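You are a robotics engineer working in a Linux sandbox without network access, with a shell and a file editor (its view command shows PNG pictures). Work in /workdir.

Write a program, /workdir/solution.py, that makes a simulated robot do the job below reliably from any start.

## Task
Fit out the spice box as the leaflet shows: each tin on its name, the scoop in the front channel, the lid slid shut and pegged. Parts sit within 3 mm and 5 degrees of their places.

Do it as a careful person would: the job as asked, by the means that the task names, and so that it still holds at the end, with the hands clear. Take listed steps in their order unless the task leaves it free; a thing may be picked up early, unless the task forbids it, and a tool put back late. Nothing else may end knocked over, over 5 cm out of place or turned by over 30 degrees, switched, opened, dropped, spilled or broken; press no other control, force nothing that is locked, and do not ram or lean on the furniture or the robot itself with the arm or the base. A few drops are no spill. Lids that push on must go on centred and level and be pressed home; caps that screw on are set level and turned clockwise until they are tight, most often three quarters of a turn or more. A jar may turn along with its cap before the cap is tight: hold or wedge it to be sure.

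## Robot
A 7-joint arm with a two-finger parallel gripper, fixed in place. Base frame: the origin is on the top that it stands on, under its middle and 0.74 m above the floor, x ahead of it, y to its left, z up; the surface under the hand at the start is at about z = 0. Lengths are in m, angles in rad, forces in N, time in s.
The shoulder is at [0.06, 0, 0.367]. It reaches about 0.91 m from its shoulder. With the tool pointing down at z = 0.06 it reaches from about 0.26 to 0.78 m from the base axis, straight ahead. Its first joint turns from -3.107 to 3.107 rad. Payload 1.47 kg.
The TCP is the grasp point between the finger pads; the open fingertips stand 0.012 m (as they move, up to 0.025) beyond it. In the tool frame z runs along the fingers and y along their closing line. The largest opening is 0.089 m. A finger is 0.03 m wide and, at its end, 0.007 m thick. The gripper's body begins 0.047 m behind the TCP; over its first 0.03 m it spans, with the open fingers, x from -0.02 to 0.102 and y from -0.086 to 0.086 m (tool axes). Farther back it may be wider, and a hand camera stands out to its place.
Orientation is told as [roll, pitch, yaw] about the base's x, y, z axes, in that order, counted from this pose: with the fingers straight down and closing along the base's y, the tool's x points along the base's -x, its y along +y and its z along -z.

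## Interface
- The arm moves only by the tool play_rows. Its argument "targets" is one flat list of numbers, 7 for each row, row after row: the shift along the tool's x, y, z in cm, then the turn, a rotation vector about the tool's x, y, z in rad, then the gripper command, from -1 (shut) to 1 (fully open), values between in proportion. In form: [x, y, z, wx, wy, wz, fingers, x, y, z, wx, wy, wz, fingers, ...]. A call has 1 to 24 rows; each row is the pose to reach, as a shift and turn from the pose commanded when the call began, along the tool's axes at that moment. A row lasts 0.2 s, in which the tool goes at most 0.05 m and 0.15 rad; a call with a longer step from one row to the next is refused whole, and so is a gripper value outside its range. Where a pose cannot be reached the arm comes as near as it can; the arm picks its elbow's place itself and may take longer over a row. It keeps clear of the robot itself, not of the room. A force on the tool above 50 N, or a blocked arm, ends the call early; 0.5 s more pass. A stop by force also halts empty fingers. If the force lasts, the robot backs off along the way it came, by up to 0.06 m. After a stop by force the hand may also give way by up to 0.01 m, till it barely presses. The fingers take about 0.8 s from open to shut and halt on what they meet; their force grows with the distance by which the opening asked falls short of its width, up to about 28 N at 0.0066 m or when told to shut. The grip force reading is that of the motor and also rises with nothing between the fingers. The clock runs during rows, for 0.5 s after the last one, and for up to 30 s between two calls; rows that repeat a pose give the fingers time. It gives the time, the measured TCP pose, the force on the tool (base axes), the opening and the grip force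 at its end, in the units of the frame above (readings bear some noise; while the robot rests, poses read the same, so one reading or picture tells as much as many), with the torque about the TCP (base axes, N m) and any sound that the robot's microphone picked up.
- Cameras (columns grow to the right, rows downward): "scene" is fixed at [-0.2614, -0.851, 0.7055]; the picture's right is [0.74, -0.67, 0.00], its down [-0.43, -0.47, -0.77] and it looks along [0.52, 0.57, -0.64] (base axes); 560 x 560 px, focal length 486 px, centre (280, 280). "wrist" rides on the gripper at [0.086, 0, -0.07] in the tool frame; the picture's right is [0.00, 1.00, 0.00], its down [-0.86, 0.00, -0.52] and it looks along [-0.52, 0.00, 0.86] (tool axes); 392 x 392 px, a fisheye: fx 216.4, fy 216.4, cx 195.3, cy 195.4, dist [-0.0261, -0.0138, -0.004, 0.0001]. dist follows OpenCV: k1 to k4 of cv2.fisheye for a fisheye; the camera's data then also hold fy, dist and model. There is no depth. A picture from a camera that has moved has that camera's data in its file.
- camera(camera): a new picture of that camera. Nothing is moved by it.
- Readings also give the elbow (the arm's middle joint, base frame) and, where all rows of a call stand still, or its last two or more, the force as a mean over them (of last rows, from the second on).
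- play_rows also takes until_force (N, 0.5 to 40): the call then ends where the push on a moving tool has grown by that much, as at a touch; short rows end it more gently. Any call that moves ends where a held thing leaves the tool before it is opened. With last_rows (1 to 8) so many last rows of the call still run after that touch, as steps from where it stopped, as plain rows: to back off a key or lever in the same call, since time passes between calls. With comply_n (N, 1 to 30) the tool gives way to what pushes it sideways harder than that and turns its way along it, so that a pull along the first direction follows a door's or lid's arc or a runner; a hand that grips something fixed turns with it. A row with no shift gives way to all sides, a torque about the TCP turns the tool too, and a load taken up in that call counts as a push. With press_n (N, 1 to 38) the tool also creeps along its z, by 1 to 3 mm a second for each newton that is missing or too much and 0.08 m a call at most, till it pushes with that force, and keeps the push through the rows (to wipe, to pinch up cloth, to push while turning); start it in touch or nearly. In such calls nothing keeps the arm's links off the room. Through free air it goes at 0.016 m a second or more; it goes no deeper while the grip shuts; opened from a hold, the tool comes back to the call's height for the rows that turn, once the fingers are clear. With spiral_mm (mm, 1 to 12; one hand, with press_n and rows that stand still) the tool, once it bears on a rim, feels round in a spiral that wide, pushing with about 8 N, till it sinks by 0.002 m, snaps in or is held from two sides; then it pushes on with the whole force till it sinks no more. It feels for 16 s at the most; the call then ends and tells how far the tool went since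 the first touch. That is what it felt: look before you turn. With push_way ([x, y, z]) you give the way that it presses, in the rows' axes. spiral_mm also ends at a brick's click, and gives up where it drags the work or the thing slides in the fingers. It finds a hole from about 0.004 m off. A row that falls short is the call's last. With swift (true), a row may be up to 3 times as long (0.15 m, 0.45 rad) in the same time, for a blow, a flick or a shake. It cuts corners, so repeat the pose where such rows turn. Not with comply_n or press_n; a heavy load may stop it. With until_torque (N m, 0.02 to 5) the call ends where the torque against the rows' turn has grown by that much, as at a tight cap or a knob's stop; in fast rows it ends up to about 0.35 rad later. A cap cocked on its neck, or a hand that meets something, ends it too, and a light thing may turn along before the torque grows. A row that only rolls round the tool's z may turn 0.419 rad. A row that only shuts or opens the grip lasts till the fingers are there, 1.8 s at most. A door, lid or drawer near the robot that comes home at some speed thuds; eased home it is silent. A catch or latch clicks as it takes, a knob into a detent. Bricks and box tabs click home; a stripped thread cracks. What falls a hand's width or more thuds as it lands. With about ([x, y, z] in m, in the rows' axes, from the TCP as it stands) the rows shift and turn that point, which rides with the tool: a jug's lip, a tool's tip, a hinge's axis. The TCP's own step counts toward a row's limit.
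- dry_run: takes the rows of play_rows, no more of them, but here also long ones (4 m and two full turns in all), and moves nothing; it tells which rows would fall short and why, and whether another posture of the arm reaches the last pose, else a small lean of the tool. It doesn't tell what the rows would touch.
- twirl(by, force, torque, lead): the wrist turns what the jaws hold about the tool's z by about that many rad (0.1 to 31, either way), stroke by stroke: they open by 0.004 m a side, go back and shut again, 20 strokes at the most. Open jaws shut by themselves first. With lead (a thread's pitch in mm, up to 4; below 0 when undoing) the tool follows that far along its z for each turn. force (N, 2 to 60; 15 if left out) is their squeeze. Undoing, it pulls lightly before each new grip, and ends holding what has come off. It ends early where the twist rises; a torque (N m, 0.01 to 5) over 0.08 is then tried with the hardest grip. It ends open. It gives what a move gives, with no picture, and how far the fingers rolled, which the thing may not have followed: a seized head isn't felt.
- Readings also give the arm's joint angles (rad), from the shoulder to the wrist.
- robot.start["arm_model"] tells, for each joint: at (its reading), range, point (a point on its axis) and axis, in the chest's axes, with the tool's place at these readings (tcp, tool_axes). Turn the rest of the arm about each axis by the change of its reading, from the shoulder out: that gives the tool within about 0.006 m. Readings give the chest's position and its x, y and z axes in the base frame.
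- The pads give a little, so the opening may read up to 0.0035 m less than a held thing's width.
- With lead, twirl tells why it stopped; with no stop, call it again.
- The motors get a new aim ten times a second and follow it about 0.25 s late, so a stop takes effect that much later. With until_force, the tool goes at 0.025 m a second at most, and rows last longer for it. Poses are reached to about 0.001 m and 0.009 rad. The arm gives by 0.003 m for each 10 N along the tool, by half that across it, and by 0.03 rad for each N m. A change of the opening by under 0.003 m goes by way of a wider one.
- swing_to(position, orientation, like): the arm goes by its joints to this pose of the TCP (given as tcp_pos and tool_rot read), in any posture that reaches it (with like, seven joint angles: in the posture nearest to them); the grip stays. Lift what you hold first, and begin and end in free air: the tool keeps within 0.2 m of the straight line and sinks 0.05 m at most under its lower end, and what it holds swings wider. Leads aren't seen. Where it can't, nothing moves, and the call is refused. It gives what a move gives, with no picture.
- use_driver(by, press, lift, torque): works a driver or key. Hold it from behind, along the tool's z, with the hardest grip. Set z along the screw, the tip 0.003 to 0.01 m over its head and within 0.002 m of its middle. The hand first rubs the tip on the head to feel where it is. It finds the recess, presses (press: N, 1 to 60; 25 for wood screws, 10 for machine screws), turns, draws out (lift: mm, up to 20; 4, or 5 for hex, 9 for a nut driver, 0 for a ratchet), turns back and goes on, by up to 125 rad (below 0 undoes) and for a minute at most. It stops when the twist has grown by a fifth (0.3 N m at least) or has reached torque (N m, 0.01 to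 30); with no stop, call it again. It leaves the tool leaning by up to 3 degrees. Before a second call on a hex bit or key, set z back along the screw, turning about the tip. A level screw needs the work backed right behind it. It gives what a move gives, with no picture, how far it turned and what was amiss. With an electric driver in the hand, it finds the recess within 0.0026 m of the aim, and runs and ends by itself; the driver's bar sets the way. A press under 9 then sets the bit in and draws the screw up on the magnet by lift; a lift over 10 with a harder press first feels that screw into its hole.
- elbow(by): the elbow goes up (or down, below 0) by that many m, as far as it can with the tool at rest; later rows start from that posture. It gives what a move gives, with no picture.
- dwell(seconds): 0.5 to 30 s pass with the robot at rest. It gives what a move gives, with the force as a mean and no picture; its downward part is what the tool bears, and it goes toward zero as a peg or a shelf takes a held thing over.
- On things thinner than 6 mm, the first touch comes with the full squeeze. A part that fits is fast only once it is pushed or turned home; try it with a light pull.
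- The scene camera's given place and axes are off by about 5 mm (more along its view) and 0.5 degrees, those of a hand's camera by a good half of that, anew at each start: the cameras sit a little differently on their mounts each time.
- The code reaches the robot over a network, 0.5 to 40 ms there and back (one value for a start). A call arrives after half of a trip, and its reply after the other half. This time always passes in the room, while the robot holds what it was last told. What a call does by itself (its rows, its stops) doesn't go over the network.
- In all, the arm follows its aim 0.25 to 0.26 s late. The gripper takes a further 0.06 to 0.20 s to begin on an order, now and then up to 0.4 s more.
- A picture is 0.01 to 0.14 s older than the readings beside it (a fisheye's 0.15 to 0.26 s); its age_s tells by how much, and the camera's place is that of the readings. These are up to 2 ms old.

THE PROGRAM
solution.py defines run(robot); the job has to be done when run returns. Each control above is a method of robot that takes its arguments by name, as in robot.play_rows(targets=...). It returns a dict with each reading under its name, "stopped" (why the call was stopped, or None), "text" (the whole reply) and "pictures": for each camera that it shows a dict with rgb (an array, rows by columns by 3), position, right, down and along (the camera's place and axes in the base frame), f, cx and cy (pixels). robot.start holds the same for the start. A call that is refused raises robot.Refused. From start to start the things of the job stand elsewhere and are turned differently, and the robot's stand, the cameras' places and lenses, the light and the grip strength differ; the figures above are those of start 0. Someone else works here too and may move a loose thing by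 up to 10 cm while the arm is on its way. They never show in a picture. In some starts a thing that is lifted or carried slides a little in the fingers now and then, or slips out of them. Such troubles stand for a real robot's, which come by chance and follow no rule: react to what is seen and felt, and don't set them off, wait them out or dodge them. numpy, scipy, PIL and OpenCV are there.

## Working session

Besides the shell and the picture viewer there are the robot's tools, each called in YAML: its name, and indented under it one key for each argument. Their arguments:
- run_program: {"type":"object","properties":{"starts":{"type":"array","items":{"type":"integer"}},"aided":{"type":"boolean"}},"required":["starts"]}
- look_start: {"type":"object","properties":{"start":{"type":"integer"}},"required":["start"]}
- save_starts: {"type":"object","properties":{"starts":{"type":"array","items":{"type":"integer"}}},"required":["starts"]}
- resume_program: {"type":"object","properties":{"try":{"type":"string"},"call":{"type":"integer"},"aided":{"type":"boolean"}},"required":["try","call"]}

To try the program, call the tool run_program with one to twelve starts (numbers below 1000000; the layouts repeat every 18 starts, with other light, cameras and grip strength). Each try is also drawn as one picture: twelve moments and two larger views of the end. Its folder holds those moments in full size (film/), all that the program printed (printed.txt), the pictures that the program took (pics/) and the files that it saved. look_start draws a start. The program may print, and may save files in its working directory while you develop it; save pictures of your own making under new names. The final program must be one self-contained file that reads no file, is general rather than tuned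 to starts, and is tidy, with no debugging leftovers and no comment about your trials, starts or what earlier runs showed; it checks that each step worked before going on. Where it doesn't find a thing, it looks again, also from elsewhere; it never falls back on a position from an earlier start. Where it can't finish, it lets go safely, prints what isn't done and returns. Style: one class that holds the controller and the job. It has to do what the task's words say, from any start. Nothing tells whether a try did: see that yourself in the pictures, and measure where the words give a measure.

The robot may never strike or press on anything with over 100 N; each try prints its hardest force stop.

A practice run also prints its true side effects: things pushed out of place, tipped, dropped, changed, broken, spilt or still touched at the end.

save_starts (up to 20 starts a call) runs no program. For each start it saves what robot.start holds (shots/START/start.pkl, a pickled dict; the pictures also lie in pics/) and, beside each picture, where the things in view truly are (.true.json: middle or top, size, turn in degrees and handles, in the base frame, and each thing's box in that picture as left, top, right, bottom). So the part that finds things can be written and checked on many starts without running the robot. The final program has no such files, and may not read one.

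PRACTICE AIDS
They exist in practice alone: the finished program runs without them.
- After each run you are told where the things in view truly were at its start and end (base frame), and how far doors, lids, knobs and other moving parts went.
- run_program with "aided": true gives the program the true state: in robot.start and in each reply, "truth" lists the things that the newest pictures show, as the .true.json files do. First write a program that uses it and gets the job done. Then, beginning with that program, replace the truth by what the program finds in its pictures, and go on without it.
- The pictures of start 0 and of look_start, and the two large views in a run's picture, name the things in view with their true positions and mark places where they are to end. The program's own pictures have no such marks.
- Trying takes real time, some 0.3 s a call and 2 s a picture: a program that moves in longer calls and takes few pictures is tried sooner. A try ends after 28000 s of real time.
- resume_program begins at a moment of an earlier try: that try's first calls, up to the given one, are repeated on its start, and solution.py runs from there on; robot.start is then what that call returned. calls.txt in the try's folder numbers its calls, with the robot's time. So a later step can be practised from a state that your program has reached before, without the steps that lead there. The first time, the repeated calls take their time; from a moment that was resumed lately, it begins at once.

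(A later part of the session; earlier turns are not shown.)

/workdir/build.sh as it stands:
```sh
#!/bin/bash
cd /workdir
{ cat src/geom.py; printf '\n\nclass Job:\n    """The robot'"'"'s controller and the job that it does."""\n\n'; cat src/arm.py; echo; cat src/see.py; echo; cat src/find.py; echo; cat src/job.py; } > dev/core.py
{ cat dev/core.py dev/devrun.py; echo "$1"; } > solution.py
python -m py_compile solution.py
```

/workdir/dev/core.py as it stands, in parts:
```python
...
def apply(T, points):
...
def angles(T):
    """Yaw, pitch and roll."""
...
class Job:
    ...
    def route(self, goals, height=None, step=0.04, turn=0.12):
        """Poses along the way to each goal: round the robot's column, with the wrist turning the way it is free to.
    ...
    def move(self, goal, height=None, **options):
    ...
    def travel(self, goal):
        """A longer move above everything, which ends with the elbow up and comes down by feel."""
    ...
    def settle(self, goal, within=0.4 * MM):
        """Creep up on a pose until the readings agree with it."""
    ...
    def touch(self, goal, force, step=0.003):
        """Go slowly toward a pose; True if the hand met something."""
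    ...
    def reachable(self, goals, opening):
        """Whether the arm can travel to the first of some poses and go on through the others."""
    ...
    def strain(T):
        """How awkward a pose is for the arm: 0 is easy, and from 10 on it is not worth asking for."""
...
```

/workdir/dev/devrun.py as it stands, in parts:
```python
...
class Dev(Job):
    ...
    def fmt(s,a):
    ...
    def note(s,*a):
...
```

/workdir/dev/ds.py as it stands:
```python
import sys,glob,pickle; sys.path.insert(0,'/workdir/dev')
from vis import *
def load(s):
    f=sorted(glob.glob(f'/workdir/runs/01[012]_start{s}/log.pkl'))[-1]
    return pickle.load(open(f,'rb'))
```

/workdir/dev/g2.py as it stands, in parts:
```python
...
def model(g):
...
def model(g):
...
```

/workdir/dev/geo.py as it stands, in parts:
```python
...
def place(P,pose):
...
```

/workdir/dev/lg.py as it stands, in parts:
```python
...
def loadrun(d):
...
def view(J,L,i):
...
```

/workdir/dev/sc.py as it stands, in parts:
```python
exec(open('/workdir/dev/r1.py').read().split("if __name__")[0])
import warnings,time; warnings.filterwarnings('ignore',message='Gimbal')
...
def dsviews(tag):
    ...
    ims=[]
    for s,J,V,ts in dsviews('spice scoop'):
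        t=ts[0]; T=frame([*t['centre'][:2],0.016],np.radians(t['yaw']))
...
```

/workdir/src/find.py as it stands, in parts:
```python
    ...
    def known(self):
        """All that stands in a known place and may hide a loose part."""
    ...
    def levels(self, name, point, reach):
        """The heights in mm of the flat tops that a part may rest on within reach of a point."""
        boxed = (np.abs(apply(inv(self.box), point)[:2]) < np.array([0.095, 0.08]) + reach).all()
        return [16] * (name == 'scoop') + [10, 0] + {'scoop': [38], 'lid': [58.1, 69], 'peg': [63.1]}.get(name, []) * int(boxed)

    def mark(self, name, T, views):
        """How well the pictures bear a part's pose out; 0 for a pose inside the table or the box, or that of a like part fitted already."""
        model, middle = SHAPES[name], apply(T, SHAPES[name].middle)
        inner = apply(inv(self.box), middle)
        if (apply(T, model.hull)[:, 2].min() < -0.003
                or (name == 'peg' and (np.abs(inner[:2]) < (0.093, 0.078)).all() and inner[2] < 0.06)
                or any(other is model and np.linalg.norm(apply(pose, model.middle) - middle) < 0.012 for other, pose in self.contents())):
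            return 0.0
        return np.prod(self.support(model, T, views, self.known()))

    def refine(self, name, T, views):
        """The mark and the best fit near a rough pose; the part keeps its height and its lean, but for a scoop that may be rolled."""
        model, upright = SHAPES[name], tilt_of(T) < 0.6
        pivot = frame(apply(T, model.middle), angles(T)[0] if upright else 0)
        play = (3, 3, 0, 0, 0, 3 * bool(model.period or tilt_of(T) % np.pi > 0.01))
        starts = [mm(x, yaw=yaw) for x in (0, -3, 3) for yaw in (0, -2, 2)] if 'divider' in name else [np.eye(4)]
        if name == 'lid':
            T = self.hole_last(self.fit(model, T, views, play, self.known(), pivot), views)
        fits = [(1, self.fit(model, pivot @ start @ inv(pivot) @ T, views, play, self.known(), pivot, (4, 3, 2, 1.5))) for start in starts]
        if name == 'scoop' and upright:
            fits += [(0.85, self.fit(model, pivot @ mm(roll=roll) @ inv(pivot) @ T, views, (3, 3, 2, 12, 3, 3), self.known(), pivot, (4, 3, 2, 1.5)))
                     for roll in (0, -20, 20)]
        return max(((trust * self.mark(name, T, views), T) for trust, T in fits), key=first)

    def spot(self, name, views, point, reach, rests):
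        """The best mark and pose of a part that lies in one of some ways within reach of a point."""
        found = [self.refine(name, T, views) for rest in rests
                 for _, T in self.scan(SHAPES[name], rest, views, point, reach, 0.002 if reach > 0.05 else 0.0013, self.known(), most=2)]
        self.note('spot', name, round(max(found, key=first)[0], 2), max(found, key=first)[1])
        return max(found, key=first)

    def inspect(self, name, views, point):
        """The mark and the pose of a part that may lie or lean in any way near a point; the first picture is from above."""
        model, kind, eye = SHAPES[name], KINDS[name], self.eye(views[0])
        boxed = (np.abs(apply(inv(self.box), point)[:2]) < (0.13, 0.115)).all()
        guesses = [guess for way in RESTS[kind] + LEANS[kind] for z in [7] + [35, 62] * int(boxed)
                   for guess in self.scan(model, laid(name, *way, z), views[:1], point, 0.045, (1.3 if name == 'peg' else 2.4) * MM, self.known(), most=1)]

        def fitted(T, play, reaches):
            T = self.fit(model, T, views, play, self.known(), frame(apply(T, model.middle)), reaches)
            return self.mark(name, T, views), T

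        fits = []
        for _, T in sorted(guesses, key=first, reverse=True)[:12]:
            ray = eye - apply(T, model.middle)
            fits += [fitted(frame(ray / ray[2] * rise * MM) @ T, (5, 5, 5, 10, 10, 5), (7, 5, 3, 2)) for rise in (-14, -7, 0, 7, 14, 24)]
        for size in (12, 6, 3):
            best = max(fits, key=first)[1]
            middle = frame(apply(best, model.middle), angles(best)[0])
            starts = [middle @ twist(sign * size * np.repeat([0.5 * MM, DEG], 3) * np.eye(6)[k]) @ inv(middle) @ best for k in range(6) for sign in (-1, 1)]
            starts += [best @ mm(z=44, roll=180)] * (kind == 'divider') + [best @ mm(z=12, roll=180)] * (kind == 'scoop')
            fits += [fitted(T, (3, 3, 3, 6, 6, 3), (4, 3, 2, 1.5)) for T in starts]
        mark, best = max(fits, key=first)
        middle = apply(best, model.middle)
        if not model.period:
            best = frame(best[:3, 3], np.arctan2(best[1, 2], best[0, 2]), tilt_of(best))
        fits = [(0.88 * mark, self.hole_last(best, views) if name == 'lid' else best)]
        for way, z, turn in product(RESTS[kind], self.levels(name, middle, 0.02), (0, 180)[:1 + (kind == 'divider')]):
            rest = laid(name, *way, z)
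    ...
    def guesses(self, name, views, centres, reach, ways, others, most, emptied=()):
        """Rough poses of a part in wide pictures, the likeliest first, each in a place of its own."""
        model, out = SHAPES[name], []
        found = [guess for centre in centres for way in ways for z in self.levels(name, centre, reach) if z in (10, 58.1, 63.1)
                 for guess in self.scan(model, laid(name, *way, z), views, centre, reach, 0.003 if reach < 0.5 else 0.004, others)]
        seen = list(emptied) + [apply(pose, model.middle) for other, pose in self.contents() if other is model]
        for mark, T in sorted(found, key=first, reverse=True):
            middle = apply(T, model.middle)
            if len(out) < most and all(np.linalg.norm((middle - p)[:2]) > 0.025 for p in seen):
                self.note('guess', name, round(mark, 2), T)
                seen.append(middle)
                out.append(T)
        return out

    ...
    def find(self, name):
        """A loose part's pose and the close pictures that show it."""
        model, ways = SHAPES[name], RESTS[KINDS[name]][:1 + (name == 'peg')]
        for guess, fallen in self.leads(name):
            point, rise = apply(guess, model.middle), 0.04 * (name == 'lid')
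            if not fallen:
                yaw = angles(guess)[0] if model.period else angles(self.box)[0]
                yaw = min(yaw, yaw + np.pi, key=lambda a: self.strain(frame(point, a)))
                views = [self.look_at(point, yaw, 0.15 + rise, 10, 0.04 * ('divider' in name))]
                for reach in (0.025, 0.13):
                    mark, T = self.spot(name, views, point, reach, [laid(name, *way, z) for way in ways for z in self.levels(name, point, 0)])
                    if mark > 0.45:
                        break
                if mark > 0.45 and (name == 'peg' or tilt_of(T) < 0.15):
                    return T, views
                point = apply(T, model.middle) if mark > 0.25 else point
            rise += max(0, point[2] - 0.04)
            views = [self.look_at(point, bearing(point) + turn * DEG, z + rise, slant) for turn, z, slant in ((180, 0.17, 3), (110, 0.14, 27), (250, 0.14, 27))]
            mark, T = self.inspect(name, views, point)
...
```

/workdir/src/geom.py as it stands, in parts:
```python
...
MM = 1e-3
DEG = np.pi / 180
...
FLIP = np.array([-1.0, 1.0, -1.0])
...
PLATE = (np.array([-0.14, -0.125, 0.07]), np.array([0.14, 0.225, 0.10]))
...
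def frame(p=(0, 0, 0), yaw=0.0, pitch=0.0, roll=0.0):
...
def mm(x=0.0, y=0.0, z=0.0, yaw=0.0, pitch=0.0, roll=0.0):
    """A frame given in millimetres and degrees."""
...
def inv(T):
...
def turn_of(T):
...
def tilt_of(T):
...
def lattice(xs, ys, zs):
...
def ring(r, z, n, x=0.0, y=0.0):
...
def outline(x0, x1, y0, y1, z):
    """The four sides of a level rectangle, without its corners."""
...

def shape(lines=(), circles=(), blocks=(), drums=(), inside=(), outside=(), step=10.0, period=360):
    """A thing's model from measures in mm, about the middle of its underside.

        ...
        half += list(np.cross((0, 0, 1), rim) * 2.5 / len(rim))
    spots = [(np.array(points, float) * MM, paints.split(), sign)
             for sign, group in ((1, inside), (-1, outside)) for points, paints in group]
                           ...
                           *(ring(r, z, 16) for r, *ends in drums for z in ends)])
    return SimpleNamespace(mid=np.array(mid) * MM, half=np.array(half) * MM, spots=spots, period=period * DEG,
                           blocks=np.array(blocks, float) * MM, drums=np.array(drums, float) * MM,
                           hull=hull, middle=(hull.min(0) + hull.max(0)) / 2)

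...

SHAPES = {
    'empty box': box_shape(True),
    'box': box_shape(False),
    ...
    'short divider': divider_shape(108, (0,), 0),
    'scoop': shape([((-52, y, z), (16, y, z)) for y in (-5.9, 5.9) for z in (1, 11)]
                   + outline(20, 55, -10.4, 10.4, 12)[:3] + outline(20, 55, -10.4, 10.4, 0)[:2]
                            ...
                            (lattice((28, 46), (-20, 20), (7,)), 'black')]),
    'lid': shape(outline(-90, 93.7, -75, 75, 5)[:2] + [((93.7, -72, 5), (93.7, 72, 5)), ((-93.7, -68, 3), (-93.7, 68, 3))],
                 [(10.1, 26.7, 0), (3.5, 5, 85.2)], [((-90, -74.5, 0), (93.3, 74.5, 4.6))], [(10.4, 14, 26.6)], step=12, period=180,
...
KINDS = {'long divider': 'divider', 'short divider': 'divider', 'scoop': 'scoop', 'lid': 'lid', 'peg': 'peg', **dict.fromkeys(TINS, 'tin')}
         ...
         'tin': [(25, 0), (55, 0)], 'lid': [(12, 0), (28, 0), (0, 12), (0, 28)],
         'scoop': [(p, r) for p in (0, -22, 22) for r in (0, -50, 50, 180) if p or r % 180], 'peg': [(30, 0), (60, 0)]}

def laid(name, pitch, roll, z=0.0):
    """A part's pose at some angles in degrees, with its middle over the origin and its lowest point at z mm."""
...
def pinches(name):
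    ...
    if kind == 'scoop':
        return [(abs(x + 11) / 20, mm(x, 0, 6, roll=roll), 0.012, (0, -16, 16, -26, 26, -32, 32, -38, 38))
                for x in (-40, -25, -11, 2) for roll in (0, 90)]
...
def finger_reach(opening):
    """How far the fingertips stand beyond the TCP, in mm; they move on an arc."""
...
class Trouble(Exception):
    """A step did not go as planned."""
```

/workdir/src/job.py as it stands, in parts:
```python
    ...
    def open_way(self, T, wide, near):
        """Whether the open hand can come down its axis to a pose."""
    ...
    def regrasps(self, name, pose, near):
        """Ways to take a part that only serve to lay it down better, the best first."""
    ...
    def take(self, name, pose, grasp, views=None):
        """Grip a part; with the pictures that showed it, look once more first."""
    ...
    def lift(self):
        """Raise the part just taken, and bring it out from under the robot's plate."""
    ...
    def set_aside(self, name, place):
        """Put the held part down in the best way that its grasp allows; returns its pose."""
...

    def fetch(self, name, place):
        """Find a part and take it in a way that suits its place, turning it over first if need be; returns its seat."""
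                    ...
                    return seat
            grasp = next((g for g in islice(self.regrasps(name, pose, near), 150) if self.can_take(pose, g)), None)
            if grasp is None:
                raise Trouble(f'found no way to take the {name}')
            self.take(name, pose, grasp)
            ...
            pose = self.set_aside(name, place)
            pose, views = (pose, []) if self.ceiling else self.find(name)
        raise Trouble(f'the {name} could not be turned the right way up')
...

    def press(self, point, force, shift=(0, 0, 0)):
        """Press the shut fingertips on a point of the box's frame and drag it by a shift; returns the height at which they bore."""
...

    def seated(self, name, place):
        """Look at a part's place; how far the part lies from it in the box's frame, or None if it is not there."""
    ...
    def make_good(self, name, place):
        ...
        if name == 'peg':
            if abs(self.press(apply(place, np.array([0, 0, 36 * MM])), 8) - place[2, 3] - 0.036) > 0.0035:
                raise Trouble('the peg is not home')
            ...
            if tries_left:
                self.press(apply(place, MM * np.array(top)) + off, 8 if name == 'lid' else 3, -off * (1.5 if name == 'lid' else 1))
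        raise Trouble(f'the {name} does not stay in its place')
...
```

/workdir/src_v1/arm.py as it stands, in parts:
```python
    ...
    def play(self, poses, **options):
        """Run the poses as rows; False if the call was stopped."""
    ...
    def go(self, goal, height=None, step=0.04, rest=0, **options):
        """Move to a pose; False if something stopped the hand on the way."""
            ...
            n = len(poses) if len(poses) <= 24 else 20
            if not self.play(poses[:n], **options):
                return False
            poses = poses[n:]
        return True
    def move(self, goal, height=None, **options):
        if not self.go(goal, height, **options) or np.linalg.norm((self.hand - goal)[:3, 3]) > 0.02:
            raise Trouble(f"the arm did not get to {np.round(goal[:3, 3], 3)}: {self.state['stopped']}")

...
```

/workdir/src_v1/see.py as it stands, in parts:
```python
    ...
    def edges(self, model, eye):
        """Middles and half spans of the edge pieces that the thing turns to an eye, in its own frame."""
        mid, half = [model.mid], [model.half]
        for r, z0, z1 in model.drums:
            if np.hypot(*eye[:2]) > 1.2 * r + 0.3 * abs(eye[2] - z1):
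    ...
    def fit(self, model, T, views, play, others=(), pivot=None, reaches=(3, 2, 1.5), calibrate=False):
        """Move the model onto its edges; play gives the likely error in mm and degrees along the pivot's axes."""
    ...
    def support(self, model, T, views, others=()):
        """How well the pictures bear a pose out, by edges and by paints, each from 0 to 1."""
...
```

View /workdir/v/a.png

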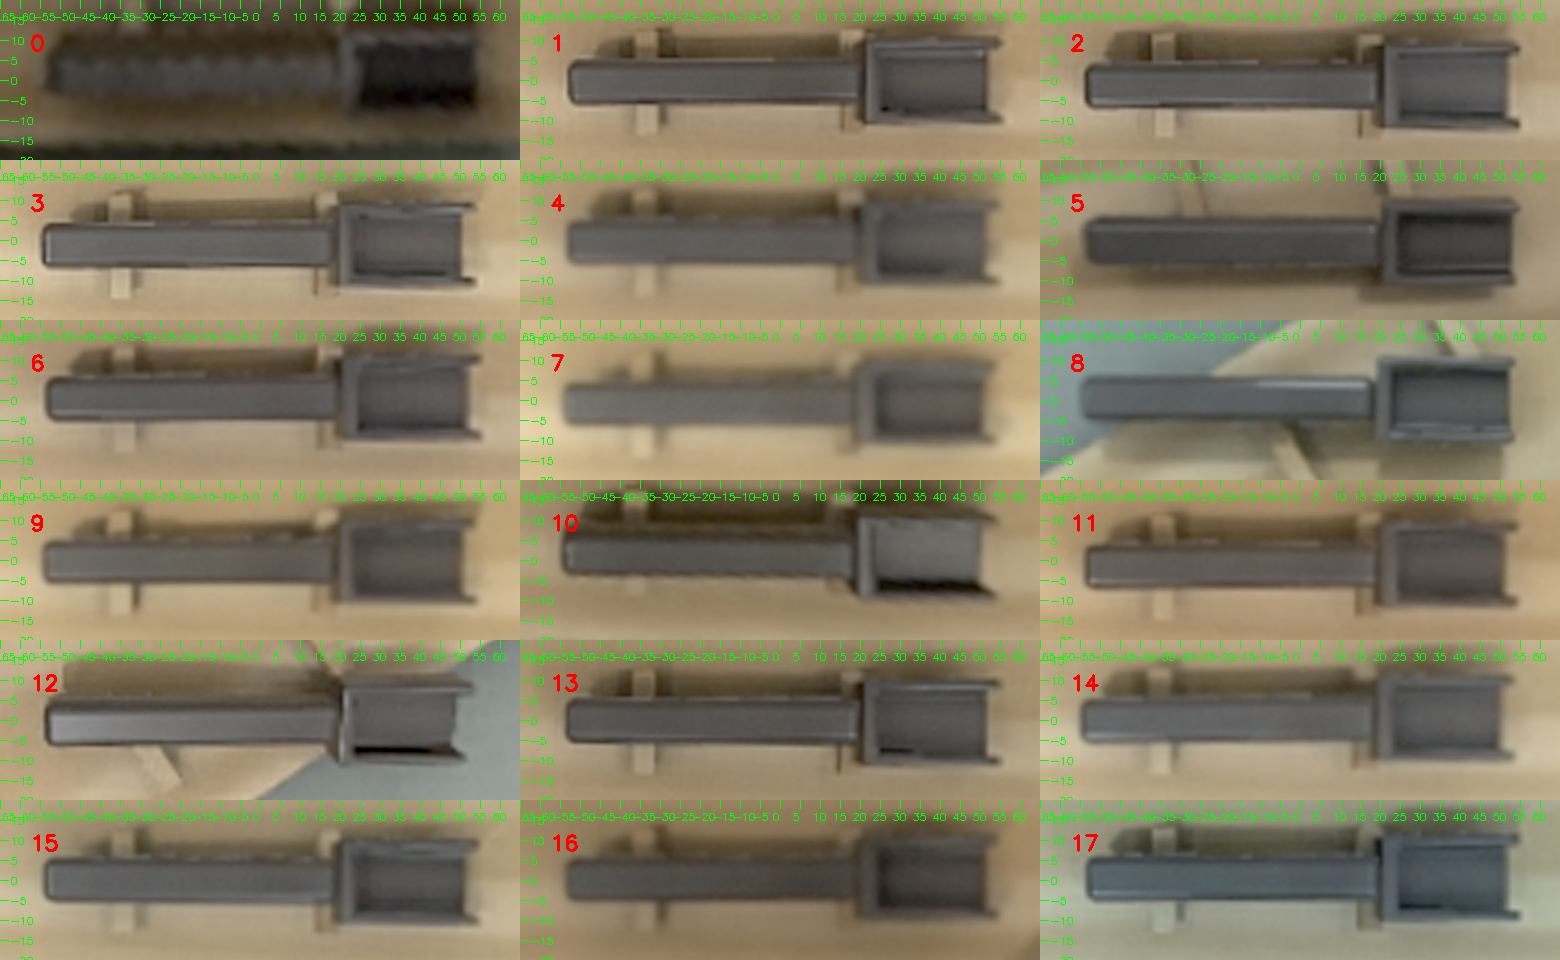

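```bash
cd /workdir && python - <<'E'
s=open('src/geom.py').read()
old=s[s.index("def shape("):s.index("    spots = [(np.array(points")]
new='''def shape(lines=(), circles=(), blocks=(), drums=(), inside=(), outside=(), faces=(), step=10.0, period=360):
    """A thing's model from measures in mm, about the middle of its underside.

    Lines and circles (r, z, x) are its edges; those of faces (normal, lines) show only from
    in front. Blocks (low, high) and upright drums (r, z0, z1) are its body. Inside and outside
    list (points, paints) that should and should not be seen there. It looks the same after a
    turn by period degrees.
    """
    mid, half, normals = [], [], []
    for normal, group in [((0, 0, 0), lines), *faces]:
        for a, b in np.array(group, float):
            n = max(1, round(np.linalg.norm(b - a) / step))
            mid += [a + (b - a) * (k + 0.5) / n for k in range(n)]
            half += [(b - a) / (2 * n)] * n
            normals += [normal] * n
    for r, z, x in circles:
        rim = ring(r, 0, int(np.clip(r * 1.6, 8, 32)))
        mid += list(rim + (x, 0, z))
        half += list(np.cross((0, 0, 1), rim) * 2.5 / len(rim))
        normals += [(0, 0, 0)] * len(rim)
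'''
s=s.replace(old,new)
s=s.replace("half=np.array(half) * MM, spots=spots, period=period * DEG,\n                           blocks=np.array(blocks, float) * MM, drums=np.array(drums, float) * MM,\n                           hull=hull,","half=np.array(half) * MM, normals=np.array(normals), spots=spots,\n                           blocks=np.array(blocks, float) * MM, drums=np.array(drums, float) * MM,\n                           period=period * DEG, hull=hull,")
old=s[s.index("    'scoop': shape("):s.index("    'lid': shape(")]
s=s.replace(old,"    'scoop': scoop_shape(),\n")
s=s.replace('''SHAPES = {
''','''def scoop_shape():
    """The scoop is shiny: a face that is seen aslant mirrors what the scoop lies on."""
    faces = [((0, 0, up), outline(-54.5, 19, -5.4, 5.4, 6 + 5.5 * up)[:3] + outline(20, 54.5, -10.3, 10.3, 6 + 6 * up)[:2]
              + [((20, 6.5 * side, 6 + 6 * up), (20, 10 * side, 6 + 6 * up)) for side in (-1, 1)]
              + [((55, -7, 0.8), (55, 7, 0.8))]) for up in (-1, 1)]
    faces += [((0, side, 0), [((x0, y * side, z), (x1, y * side, z)) for x0, x1, y in ((-52, 17, 5.5), (22, 53, 10.4)) for z in (0.4, 11.6)]
               + [((x, y * side, 2), (x, y * side, 10)) for x, y in ((-54.5, 5.5), (54.5, 10.4))]) for side in (-1, 1)]
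    return shape(faces=faces, step=6,
                 blocks=[((-54, -5.1, 1), (20, 5.1, 11)), ((20.5, -10, 0.4), (54.5, 10, 1.4)),
                         ((20.5, -10, 0.4), (54.2, -9, 11.6)), ((20.5, 9, 0.4), (54.2, 10, 11.6))],
                 inside=[(lattice(range(-48, 20, 12), (0,), (7,)), 'black table white'),
                         (np.r_[lattice((26, 37, 49), (-6, 0, 6), (7,)), lattice(range(-48, 20, 12), (0,), (7,))], 'black')],
                 outside=[(np.r_[lattice(range(-48, 10, 14), (-14, 14), (7,)), lattice((28, 46), (-20, 20), (7,))], 'black'),
                          (lattice((-64, 64), (0,), (7,)), 'black')])


SHAPES = {
''')
open('src/geom.py','w').write(s)
s=open('src/see.py').read()
s=s.replace("""        mid, half = [model.mid], [model.half]
""","""        sight = (eye - model.middle) / np.linalg.norm(eye - model.middle)
        shown = model.normals @ sight >= 0.62 * np.abs(model.normals).sum(1)
        mid, half = [model.mid[shown]], [model.half[shown]]
""")
open('src/see.py','w').write(s)
s=open('src/find.py').read()
old=s[s.index("        fits = [(1, self.fit(model, pivot @ start"):s.index("    def spot(")]
new='''        fits = [self.fit(model, pivot @ start @ inv(pivot) @ T, views, play, self.known(), pivot, (4, 3, 2, 1.5)) for start in starts]
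        return max(((self.mark(name, T, views), T) for T in fits), key=first)

'''
s=s.replace(old,new)
s=s.replace("; the part keeps its height and its lean, but for a scoop that may be rolled.","; the part keeps its height and its lean.")
s=s.replace("""                    if mark > 0.45:
                        break
                if mark > 0.45 and (name == 'peg' or tilt_of(T) < 0.15):
                    return T, views
                point =""","""                    if mark > 0.45:
                        return T, views
                point =""")
open('src/find.py','w').write(s)
E
./build.sh "GIVE_UP=1; RESUME=('019_start0',448)"
cat > dev/t1.py <<'E'
exec(open('/workdir/dev/sc.py').read().split("if __name__")[0])
m=SHAPES['scoop']
def rep(tag,J,V,c,yaw):
    rests=[laid('scoop',0,0,z) for z in (16,10,0)]
    mark,T=J.spot('scoop',V,np.array(c)+(0.005,-0.004,0),0.025,rests)
    E=frame([*c[:2],0.016],np.radians(yaw)); print(tag,'%.2f'%mark,fmt(inv(E)@T),np.round(J.support(m,T,V,J.known()),2))
for s,J,V,ts in dsviews('spice scoop'):
    rep(s%18,J,V[:1],ts[0]['centre'],ts[0]['yaw'])
for run,ks in (('025_start0',range(4)),('023_start0',range(2))):
    J,L=loadrun(run); J.note=lambda *a:0; J.box=L[0]['box']
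    for k in ks: rep(run,J,[view(J,L,k)],(0.165,-0.022,0.022),-86)
J,L=loadrun('025_start0'); J.note=lambda *a:0; J.box=L[0]['box']
mark,T=J.inspect('scoop',[view(J,L,k) for k in (1,2,3)],np.array([.165,-.022,.02])); print(mark,fmt(T))
E
python dev/t1.py
```

```text
Traceback (most recent call last):
  File "/workdir/dev/t1.py", line 1, in <module>
    exec(open('/workdir/dev/sc.py').read().split("if __name__")[0])
    ~~~~^^^^^^^^^^^^^^^^^^^^^^^^^^^^^^^^^^^^^^^^^^^^^^^^^^^^^^^^^^^
  File "<string>", line 1
    exec(open('/workdir/dev/r1.py').read().split("
                                                 ^
SyntaxError: unterminated string literal (detected at line 1)
```

```bash
cd /workdir && sed -i "1s/.*/exec(open('\/workdir\/dev\/sc.py').read().rsplit('if __name__',1)[0])/" dev/t1.py && python dev/t1.py
```

```text
0 0.62 <-0.6 -3.2 -6.0|2.2 0.0 0.0> [0.78 0.79]
1 0.94 <1.6 -0.7 0.0|0.2 0.0 0.0> [0.9  1.05]
2 0.97 <5.0 -3.1 -16.0|0.1 0.0 0.0> [0.92 1.05]
3 0.92 <-0.1 -1.6 0.0|0.1 0.0 0.0> [0.87 1.05]
4 0.74 <1.1 -0.9 0.0|-0.2 0.0 0.0> [0.7  1.05]
5 0.85 <0.4 1.0 -6.0|0.1 0.0 0.0> [0.81 1.05]
6 0.97 <4.6 -0.9 -16.0|0.0 0.0 0.0> [0.92 1.05]
7 0.73 <0.0 -1.0 0.0|0.1 0.0 0.0> [0.69 1.05]
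8 0.97 <-1.0 0.6 0.0|0.1 0.0 0.0> [0.92 1.05]
9 0.91 <0.3 -0.5 0.0|0.0 0.0 0.0> [0.87 1.05]
10 0.78 <5.4 -5.1 -16.0|0.7 0.0 0.0> [0.74 1.04]
11 0.87 <0.6 -1.7 0.0|0.3 0.0 0.0> [0.83 1.05]
12 0.69 <0.9 -2.9 -6.0|1.4 0.0 0.0> [0.72 0.96]
13 0.96 <1.1 -0.9 0.0|-0.5 0.0 0.0> [0.91 1.05]
14 0.95 <3.4 -1.0 -16.0|0.3 0.0 0.0> [0.91 1.05]
15 0.91 <0.7 -0.6 0.0|-0.6 0.0 0.0> [0.87 1.05]
16 0.97 <0.8 0.1 0.0|0.1 0.0 0.0> [0.93 1.05]
17 0.98 <4.6 -0.8 -16.0|0.0 0.0 0.0> [0.94 1.05]
025_start0 0.74 <-0.1 -0.8 -6.0|-0.2 0.0 0.0> [0.75 0.99]
025_start0 0.66 <0.4 2.6 0.0|-0.6 0.0 0.0> [0.64 1.03]
025_start0 0.57 <0.3 1.7 -0.0|0.1 0.0 0.0> [0.77 0.74]
025_start0 0.71 <6.8 -13.4 -16.0|-1.2 0.0 0.0> [0.75 0.95]
023_start0 0.72 <1.2 -13.0 -16.0|-0.8 0.0 0.0> [0.79 0.9 ]
023_start0 0.71 <-1.6 -12.6 -16.0|0.3 0.0 0.0> [0.78 0.91]
0.5936627 <171.0 -21.5 14.9|-83.5 -2.2 33.3>
```

```bash
cd /workdir && cat > dev/t1.py <<'E'
exec(open('/workdir/dev/sc.py').read().rsplit('if __name__',1)[0])
m=SHAPES['scoop']
def rep(tag,J,V,c,yaw):
    out=[]
    for z in (16,10,0):
        mark,T=J.spot('scoop',V,np.array(c)+(0.005,-0.004,0),0.025,[laid('scoop',0,0,z)]); out.append(mark)
        if z==16: T0=T
    F=J.fit(m,T0,V,(2,2,5,0,4,2),J.known(),frame(apply(T0,m.middle),angles(T0)[0]),(3,2,1.5))
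    E=frame([*c[:2],0.016],np.radians(yaw)); print(tag,np.round(out,2),fmt(inv(E)@T0),fmt(inv(E)@F),'%.2f'%J.mark('scoop',F,V))
for s,J,V,ts in dsviews('spice scoop'):
    rep(s%18,J,V,ts[0]['centre'],ts[0]['yaw'])
J,L=loadrun('025_start0'); J.note=lambda *a:0; J.box=L[0]['box']
for ks in ((0,1),(0,2),(0,3),(1,2,3)): rep(ks,J,[view(J,L,k) for k in ks],(0.165,-0.022,0.022),-86)
E
python dev/t1.py
```

```text
0 [0.52 0.62 0.57] <-0.0 0.6 0.0|2.3 0.0 0.0> <-0.1 -0.1 -1.2|2.4 -0.3 -0.0> 0.52
1 [0.93 0.84 0.69] <1.6 -0.8 0.0|0.2 0.0 0.0> <1.1 -0.7 2.6|0.2 -0.0 -0.0> 0.91
2 [0.9  0.81 0.88] <1.3 -1.8 0.0|-0.0 0.0 0.0> <0.6 -1.7 2.1|-0.0 -0.6 -0.0> 0.94
3 [0.9  0.89 0.94] <-0.1 -1.4 0.0|0.0 0.0 0.0> <-1.0 -1.4 0.8|0.2 -2.5 -0.0> 0.94
4 [0.68 0.6  0.88] <1.2 -0.9 0.0|-0.2 0.0 0.0> <0.6 -0.9 0.4|-0.1 -2.0 -0.0> 0.70
5 [0.72 0.61 0.52] <-0.1 0.2 0.0|1.0 0.0 0.0> <-0.2 0.3 -0.4|1.0 2.4 -0.0> 0.82
6 [0.78 0.71 0.94] <1.7 0.3 0.0|0.2 0.0 0.0> <0.6 0.3 1.0|0.3 -2.2 -0.0> 0.83
7 [0.77 0.58 0.63] <0.1 -0.8 0.0|0.1 0.0 0.0> <-2.2 -0.7 3.3|0.3 -1.3 -0.0> 0.82
8 [0.78 0.72 0.83] <-1.0 0.2 0.0|0.1 0.0 0.0> <-1.0 0.2 0.0|0.1 -0.1 -0.0> 0.79
9 [0.86 0.8  0.82] <0.3 -0.5 0.0|-0.0 0.0 0.0> <-0.6 -0.4 3.9|0.2 0.5 0.0> 0.93
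10 [0.63 0.66 0.59] <-0.3 -0.2 0.0|1.1 0.0 0.0> <0.6 -0.5 -1.8|2.0 -3.7 -0.0> 0.58
11 [0.87 0.76 0.91] <0.8 -1.3 0.0|0.4 0.0 0.0> <0.3 -1.2 1.8|0.4 -0.3 -0.0> 0.92
12 [0.46 0.71 0.69] <-0.5 -2.5 -0.0|2.0 0.0 0.0> <0.9 -2.8 -6.5|1.4 -0.5 0.0> 0.70
13 [0.9  0.82 0.83] <1.2 -0.8 0.0|-0.5 0.0 0.0> <0.5 -0.7 1.3|-0.2 -2.4 -0.0> 0.90
14 [0.81 0.62 0.96] <-0.3 -0.1 0.0|0.5 0.0 0.0> <-1.1 -0.1 1.5|0.6 -2.0 -0.0> 0.88
15 [0.87 0.62 0.89] <0.7 -0.5 0.0|-0.4 0.0 0.0> <-1.0 -0.4 6.4|-0.2 1.8 0.0> 0.96
16 [0.89 0.81 0.59] <0.5 0.1 0.0|0.2 0.0 0.0> <0.2 0.1 0.6|0.3 -2.9 -0.0> 0.95
17 [0.92 0.71 0.94] <1.1 0.2 0.0|0.0 0.0 0.0> <0.8 0.3 0.7|0.1 -1.1 -0.0> 0.91
(0, 1) [0.67 0.67 0.55] <0.2 2.3 0.0|-0.2 0.0 0.0> <0.0 1.6 -1.4|0.0 -0.6 -0.0> 0.71
(0, 2) [0.64 0.63 0.35] <0.1 1.8 0.0|0.0 0.0 0.0> <-0.1 1.1 -1.4|0.0 -0.4 0.0> 0.65
(0, 3) [0.49 0.37 0.24] <-0.1 1.3 0.0|-1.4 0.0 0.0> <-0.1 2.4 2.4|-1.6 1.5 -0.0> 0.52
(1, 2, 3) [0.5  0.31 0.21] <0.2 1.2 0.0|-0.9 0.0 0.0> <0.6 1.6 0.7|-0.1 -1.1 -0.0> 0.49
```

```bash
cd /workdir && python - <<'E'
s=open('src/geom.py').read()
s=s.replace("'scoop': [(p, r) for p in (0, -22, 22) for r in (0, -50, 50, 180) if p or r % 180],","'scoop': [(p, r) for p in (-22, 22) for r in (0, -90, 90, 180)],")
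open('src/geom.py','w').write(s)
s=open('src/arm.py').read()
s=s.replace("""            if not self.play(poses[:n], **options):
                return False
""","""            if not self.play(poses[:n], **options) or np.linalg.norm((self.hand - poses[n - 1])[:3, 3]) > 0.015:
                return False
""")
s=s.replace("""        if not self.go(goal, height, **options) or np.linalg.norm((self.hand - goal)[:3, 3]) > 0.02:
            raise Trouble(f"the arm did not get to {np.round(goal[:3, 3], 3)}: {self.state['stopped']}")""","""        if not self.go(goal, height, **options):
            raise Trouble(f"the arm did not get to {np.round(goal[:3, 3], 3)}: {self.state['stopped'] or 'it fell short'}")""")
open('src/arm.py','w').write(s)
s=open('src/find.py').read()
old=s[s.index("        boxed = (np.abs(apply(inv(self.box), point)[:2]) < np.array([0.095"):s.index("    def mark(")]
new='''        boxed = (np.abs(apply(inv(self.box), point)[:2]) < np.array([0.095, 0.08]) + reach).all()
        off = min([(np.abs(apply(inv(T), point)[:2]) - board.blocks[0, 1, :2]).max() for board, T in self.boards] or [0])
        return (([16, 10] if name == 'scoop' else [10]) * int(boxed or off < reach + 0.06) + [0] * int(off > -reach - 0.02)
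                + {'scoop': [38], 'lid': [58.1, 69], 'peg': [63.1]}.get(name, []) * int(boxed))

'''
s=s.replace(old,new)
s=s.replace("for z in self.levels(name, centre, reach) if z in (10, 58.1, 63.1)\n","for z in {10} | {58.1, 63.1} & set(self.levels(name, centre, reach))\n")
s=s.replace("10, 0.04 * ('divider' in name))]","10, {'divider': 0.04, 'scoop': 0.05}.get(KINDS[name], 0))]")
s=s.replace("""            T = self.fit(model, T, views, play, self.known(), frame(apply(T, model.middle)), reaches)
            return""","""            T = self.fit(model, T, views, play * loose, self.known(), frame(apply(T, model.middle), angles(T)[0]), reaches)
            return""")
s=s.replace("""        boxed = (np.abs(apply(inv(self.box), point)[:2]) < (0.13, 0.115)).all()
""","""        boxed = (np.abs(apply(inv(self.box), point)[:2]) < (0.13, 0.115)).all()
        loose = np.array([1, 1, 1, kind != 'scoop', 1, 1])
""")
s=s.replace("@ inv(middle) @ best for k in range(6) for sign in (-1, 1)]","@ inv(middle) @ best\n                      for k in np.flatnonzero(loose) for sign in (-1, 1)]")
open('src/find.py','w').write(s)
E
./build.sh "GIVE_UP=1; RESUME=('019_start0',448)"
```

```text
(no output)
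```

resume_program:
  try: "019_start0"
  call: 448
  aided: true

```text
start 0: the program ran to its end; ended at 621 s after 4 calls; force stops 0; side effects: none; picture: runs/026_start0/film.png
truly, at the start (base frame, m): spice box middle [0.28, -0.307, 0.035], turned -90.0 degrees; long divider middle [0.301, -0.572, 0.032], turned -90.0 degrees; short divider middle [0.361, -0.502, 0.032], turned -90.0 degrees; short divider middle [0.36, -0.642, 0.032], turned -90.0 degrees; turmeric tin middle [0.25, -0.016, 0.033], turned -70.0 degrees; chilli tin middle [0.341, -0.092, 0.033], turned -88.0 degrees; cumin tin middle [0.244, 0.066, 0.033], turned -79.0 degrees; kokum tin middle [0.335, -0.01, 0.033], turned -97.0 degrees; salt tin middle [0.248, -0.112, 0.033], turned -107.0 degrees; coriander tin middle [0.329, 0.072, 0.033], turned -106.0 degrees; spice scoop middle [0.165, -0.022, 0.022], turned -86.0 degrees; sliding lid middle [0.164, -0.547, 0.024], turned -90.0 degrees; lid peg middle [0.155, -0.681, 0.029], turned -90.0 degrees; spice box leaflet middle [0.566, -0.187, 0.133], turned -94.0 degrees; tin board middle [0.26, -0.015, 0.008], turned -86.0 degrees
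truly, at the end (base frame, m): spice box middle [0.281, -0.307, 0.035], turned -90.0 degrees; long divider middle [0.297, -0.304, 0.032], turned -90.0 degrees; short divider middle [0.298, -0.332, 0.032], turned 0.0 degrees; short divider middle [0.298, -0.276, 0.032], turned 0.0 degrees; turmeric tin middle [0.326, -0.247, 0.033], turned -85.0 degrees; chilli tin middle [0.324, -0.305, 0.033], turned -94.0 degrees; cumin tin middle [0.326, -0.362, 0.033], turned -85.0 degrees; kokum tin middle [0.269, -0.247, 0.033], turned -93.0 degrees; salt tin middle [0.269, -0.305, 0.033], turned -83.0 degrees; coriander tin middle [0.27, -0.36, 0.033], turned -94.0 degrees; spice scoop middle [0.165, -0.022, 0.022], turned -86.0 degrees; sliding lid middle [0.164, -0.547, 0.024], turned -90.0 degrees; lid peg middle [0.155, -0.681, 0.029], turned -90.0 degrees; tin board middle [0.26, -0.015, 0.008], turned -86.0 degrees; spice box leaflet middle [0.566, -0.187, 0.133], turned -94.0 degrees
Mishap: found no way to take the scoop.
fitted 9
```

```bash
cd /workdir && cat runs/026_start0/notes.txt | cut -c1-520 | head -60
```

```text
 610 c448 v-1 POINT 9
 610 c448 v-1 guess scoop 0.44 <163.0 -23.8 10.0|-84.0 0.0 0.0>
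 610 c448 v-1 guess scoop 0.32 <370.0 -266.8 10.0|-84.0 0.0 0.0>
 620 c452 v0 spot scoop 0.9 <166.2 -22.7 10.0|-86.5 0.0 0.0>
 620 c452 v0 TROUBLE found no way to take the scoop
 620 c452 v0 POINT 9
```

```bash
cd /workdir && python - <<'E'
s=open('src/geom.py').read()
s=s.replace("(0, -16, 16, -26, 26, -32, 32, -38, 38)","(0, -14, 14, -24, 24)")
open('src/geom.py','w').write(s)
s=open('src/job.py').read()
old=s[s.index("    def press(self"):s.index("    def seated(")]
new='''    def press_in_box(self, point, force, shift=(0, 0, 0)):
        """Press on a point of the box's frame, and drag it by a shift in that frame."""
        stands = [self.box @ frame(point, yaw) @ mm(z=finger_reach(0)) for yaw in (0, np.pi)]
        return self.press(min(stands, key=lambda T: self.strain(T) + 0.1 * turn_of(inv(self.hand) @ T)), force, self.box[:3, :3] @ shift)

'''
s=s.replace(old,new)
s=s.replace("if abs(self.press(apply(place, np.array([0, 0, 36 * MM])), 8) - place[2, 3] - 0.036) > 0.0035:","if abs(self.press_in_box(apply(place, np.array([0, 0, 36 * MM])), 8)) > 0.0035:")
s=s.replace("self.press(apply(place, MM * np.array(top)) + off,","self.press_in_box(apply(place, MM * np.array(top)) + off,")
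s=s.replace('''    def fetch(self''','''    def press(self, goal, force, shift):
        """Press the shut fingertips down at a pose and drag what they bear on; returns how much higher than thought they bore."""
        self.opening = 0.0
        self.travel(goal @ mm(z=50))
        self.settle(mm(z=12) @ goal)
        met = self.touch(mm(z=-9) @ goal, force, 0.002)
        high = (self.hand - goal)[2, 3]
        self.note('press', met, round(high / MM, 1), np.round(np.array(shift) / MM, 1), self.state['ft_force'])
        if met and shift.any() and high < 0.008:
            end = frame(shift) @ self.hand
            self.play(self.route([end], step=0.0025) + [end] * 2, press_n=force, push_way=[float(v) for v in -FLIP * goal[2, :3]])
            self.note('dragged', inv(end) @ self.hand, self.state['ft_force'])
        self.move(mm(z=10) @ self.hand, step=0.005)
        self.move(self.hand @ mm(z=40), step=0.012)
        return high

    def drag_clear(self, name, pose, near):
        """Draw a part that cannot be gripped where it lies away from the robot's plate or from the box."""
        model = SHAPES[name]
        top = np.r_[apply(pose, model.middle)[:2], apply(pose, model.hull)[:, 2].max()]
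        half = np.array([0.095, 0.08, 1])
        away = min(top - np.clip(top, *np.array(PLATE) * (0.8, 0.8, 0) + [(0, 0, 0), (0, 0, 1)]),
                   top - apply(self.box, np.clip(apply(inv(self.box), top), -half, half)), key=np.linalg.norm)
        for lean, turn in product((0, 15, 30, 42), (0, 180)) if np.linalg.norm(away) > 0.002 else ():
            yaw = np.arctan2(away[1], away[0])
            goal = frame(top, yaw, lean * DEG) @ mm(-17 * (lean > 0), 0, finger_reach(0), 180 + turn)
            shift = apply(frame(yaw=yaw), np.array([0.045, 0, 0]))
            if self.open_way(goal, 0.0, near) and self.reachable([goal @ mm(z=50), mm(z=12) @ goal, mm(z=-6) @ goal], 0.0):
                self.last_seen = (top + shift) * (1, 1, 0)
                self.press(goal, 3, shift)
                return
        raise Trouble(f'found no way to take the {name}')

    def fetch(self''')
old=s[s.index("            if grasp is None:\n"):s.index("            pose, views = (pose, []) if")]
new='''            if grasp:
                self.take(name, pose, grasp)
                self.lift()
                pose = self.set_aside(name, place)
            else:
                self.drag_clear(name, pose, near)
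'''
s=s.replace(old,new)
s=s.replace("islice(self.regrasps(name, pose, near), 150)","islice(self.regrasps(name, pose, near), 60)")
s=s.replace("""        away = min(top - np.clip(top, *np.array(PLATE) * (0.8, 0.8, 0) + [(0, 0, 0), (0, 0, 1)]),
""","""        away = min(top - np.r_[np.clip(top, *0.8 * np.array(PLATE))[:2], top[2]],
""")
open('src/job.py','w').write(s)
E
./build.sh "GIVE_UP=2; RESUME=('019_start0',448)"
```

```text
(no output)
```

resume_program:
  try: "019_start0"
  call: 448
  aided: true

```text
start 0: the program ran to its end; ended at 1064 s after 563 calls; force stops 0; side effects: sp scoop is still touched; picture: runs/027_start0/film.png
truly, at the start (base frame, m): spice box middle [0.28, -0.307, 0.035], turned -90.0 degrees; long divider middle [0.301, -0.572, 0.032], turned -90.0 degrees; short divider middle [0.361, -0.502, 0.032], turned -90.0 degrees; short divider middle [0.36, -0.642, 0.032], turned -90.0 degrees; turmeric tin middle [0.25, -0.016, 0.033], turned -70.0 degrees; chilli tin middle [0.341, -0.092, 0.033], turned -88.0 degrees; cumin tin middle [0.244, 0.066, 0.033], turned -79.0 degrees; kokum tin middle [0.335, -0.01, 0.033], turned -97.0 degrees; salt tin middle [0.248, -0.112, 0.033], turned -107.0 degrees; coriander tin middle [0.329, 0.072, 0.033], turned -106.0 degrees; spice scoop middle [0.165, -0.022, 0.022], turned -86.0 degrees; sliding lid middle [0.164, -0.547, 0.024], turned -90.0 degrees; lid peg middle [0.155, -0.681, 0.029], turned -90.0 degrees; spice box leaflet middle [0.566, -0.187, 0.133], turned -94.0 degrees; tin board middle [0.26, -0.015, 0.008], turned -86.0 degrees
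truly, at the end (base frame, m): spice box middle [0.281, -0.307, 0.035], turned -90.0 degrees; long divider middle [0.297, -0.304, 0.032], turned -90.0 degrees; short divider middle [0.298, -0.332, 0.032], turned 0.0 degrees; short divider middle [0.298, -0.276, 0.032], turned 0.0 degrees; turmeric tin middle [0.326, -0.247, 0.033], turned -85.0 degrees; chilli tin middle [0.324, -0.305, 0.033], turned -94.0 degrees; cumin tin middle [0.326, -0.362, 0.033], turned -85.0 degrees; kokum tin middle [0.269, -0.247, 0.033], turned -93.0 degrees; salt tin middle [0.269, -0.305, 0.033], turned -83.0 degrees; coriander tin middle [0.27, -0.36, 0.033], turned -94.0 degrees; spice scoop middle [0.173, -0.021, 0.024], turned -88.0 degrees; sliding lid middle [0.164, -0.547, 0.024], turned -90.0 degrees; lid peg middle [0.155, -0.681, 0.029], turned -90.0 degrees; tin board middle [0.26, -0.015, 0.008], turned -86.0 degrees; spice box leaflet middle [0.566, -0.187, 0.133], turned -94.0 degrees
Mishap: the scoop could not be turned the right way up.
Mishap: the fingers did not close on the scoop.
fitted 9
```

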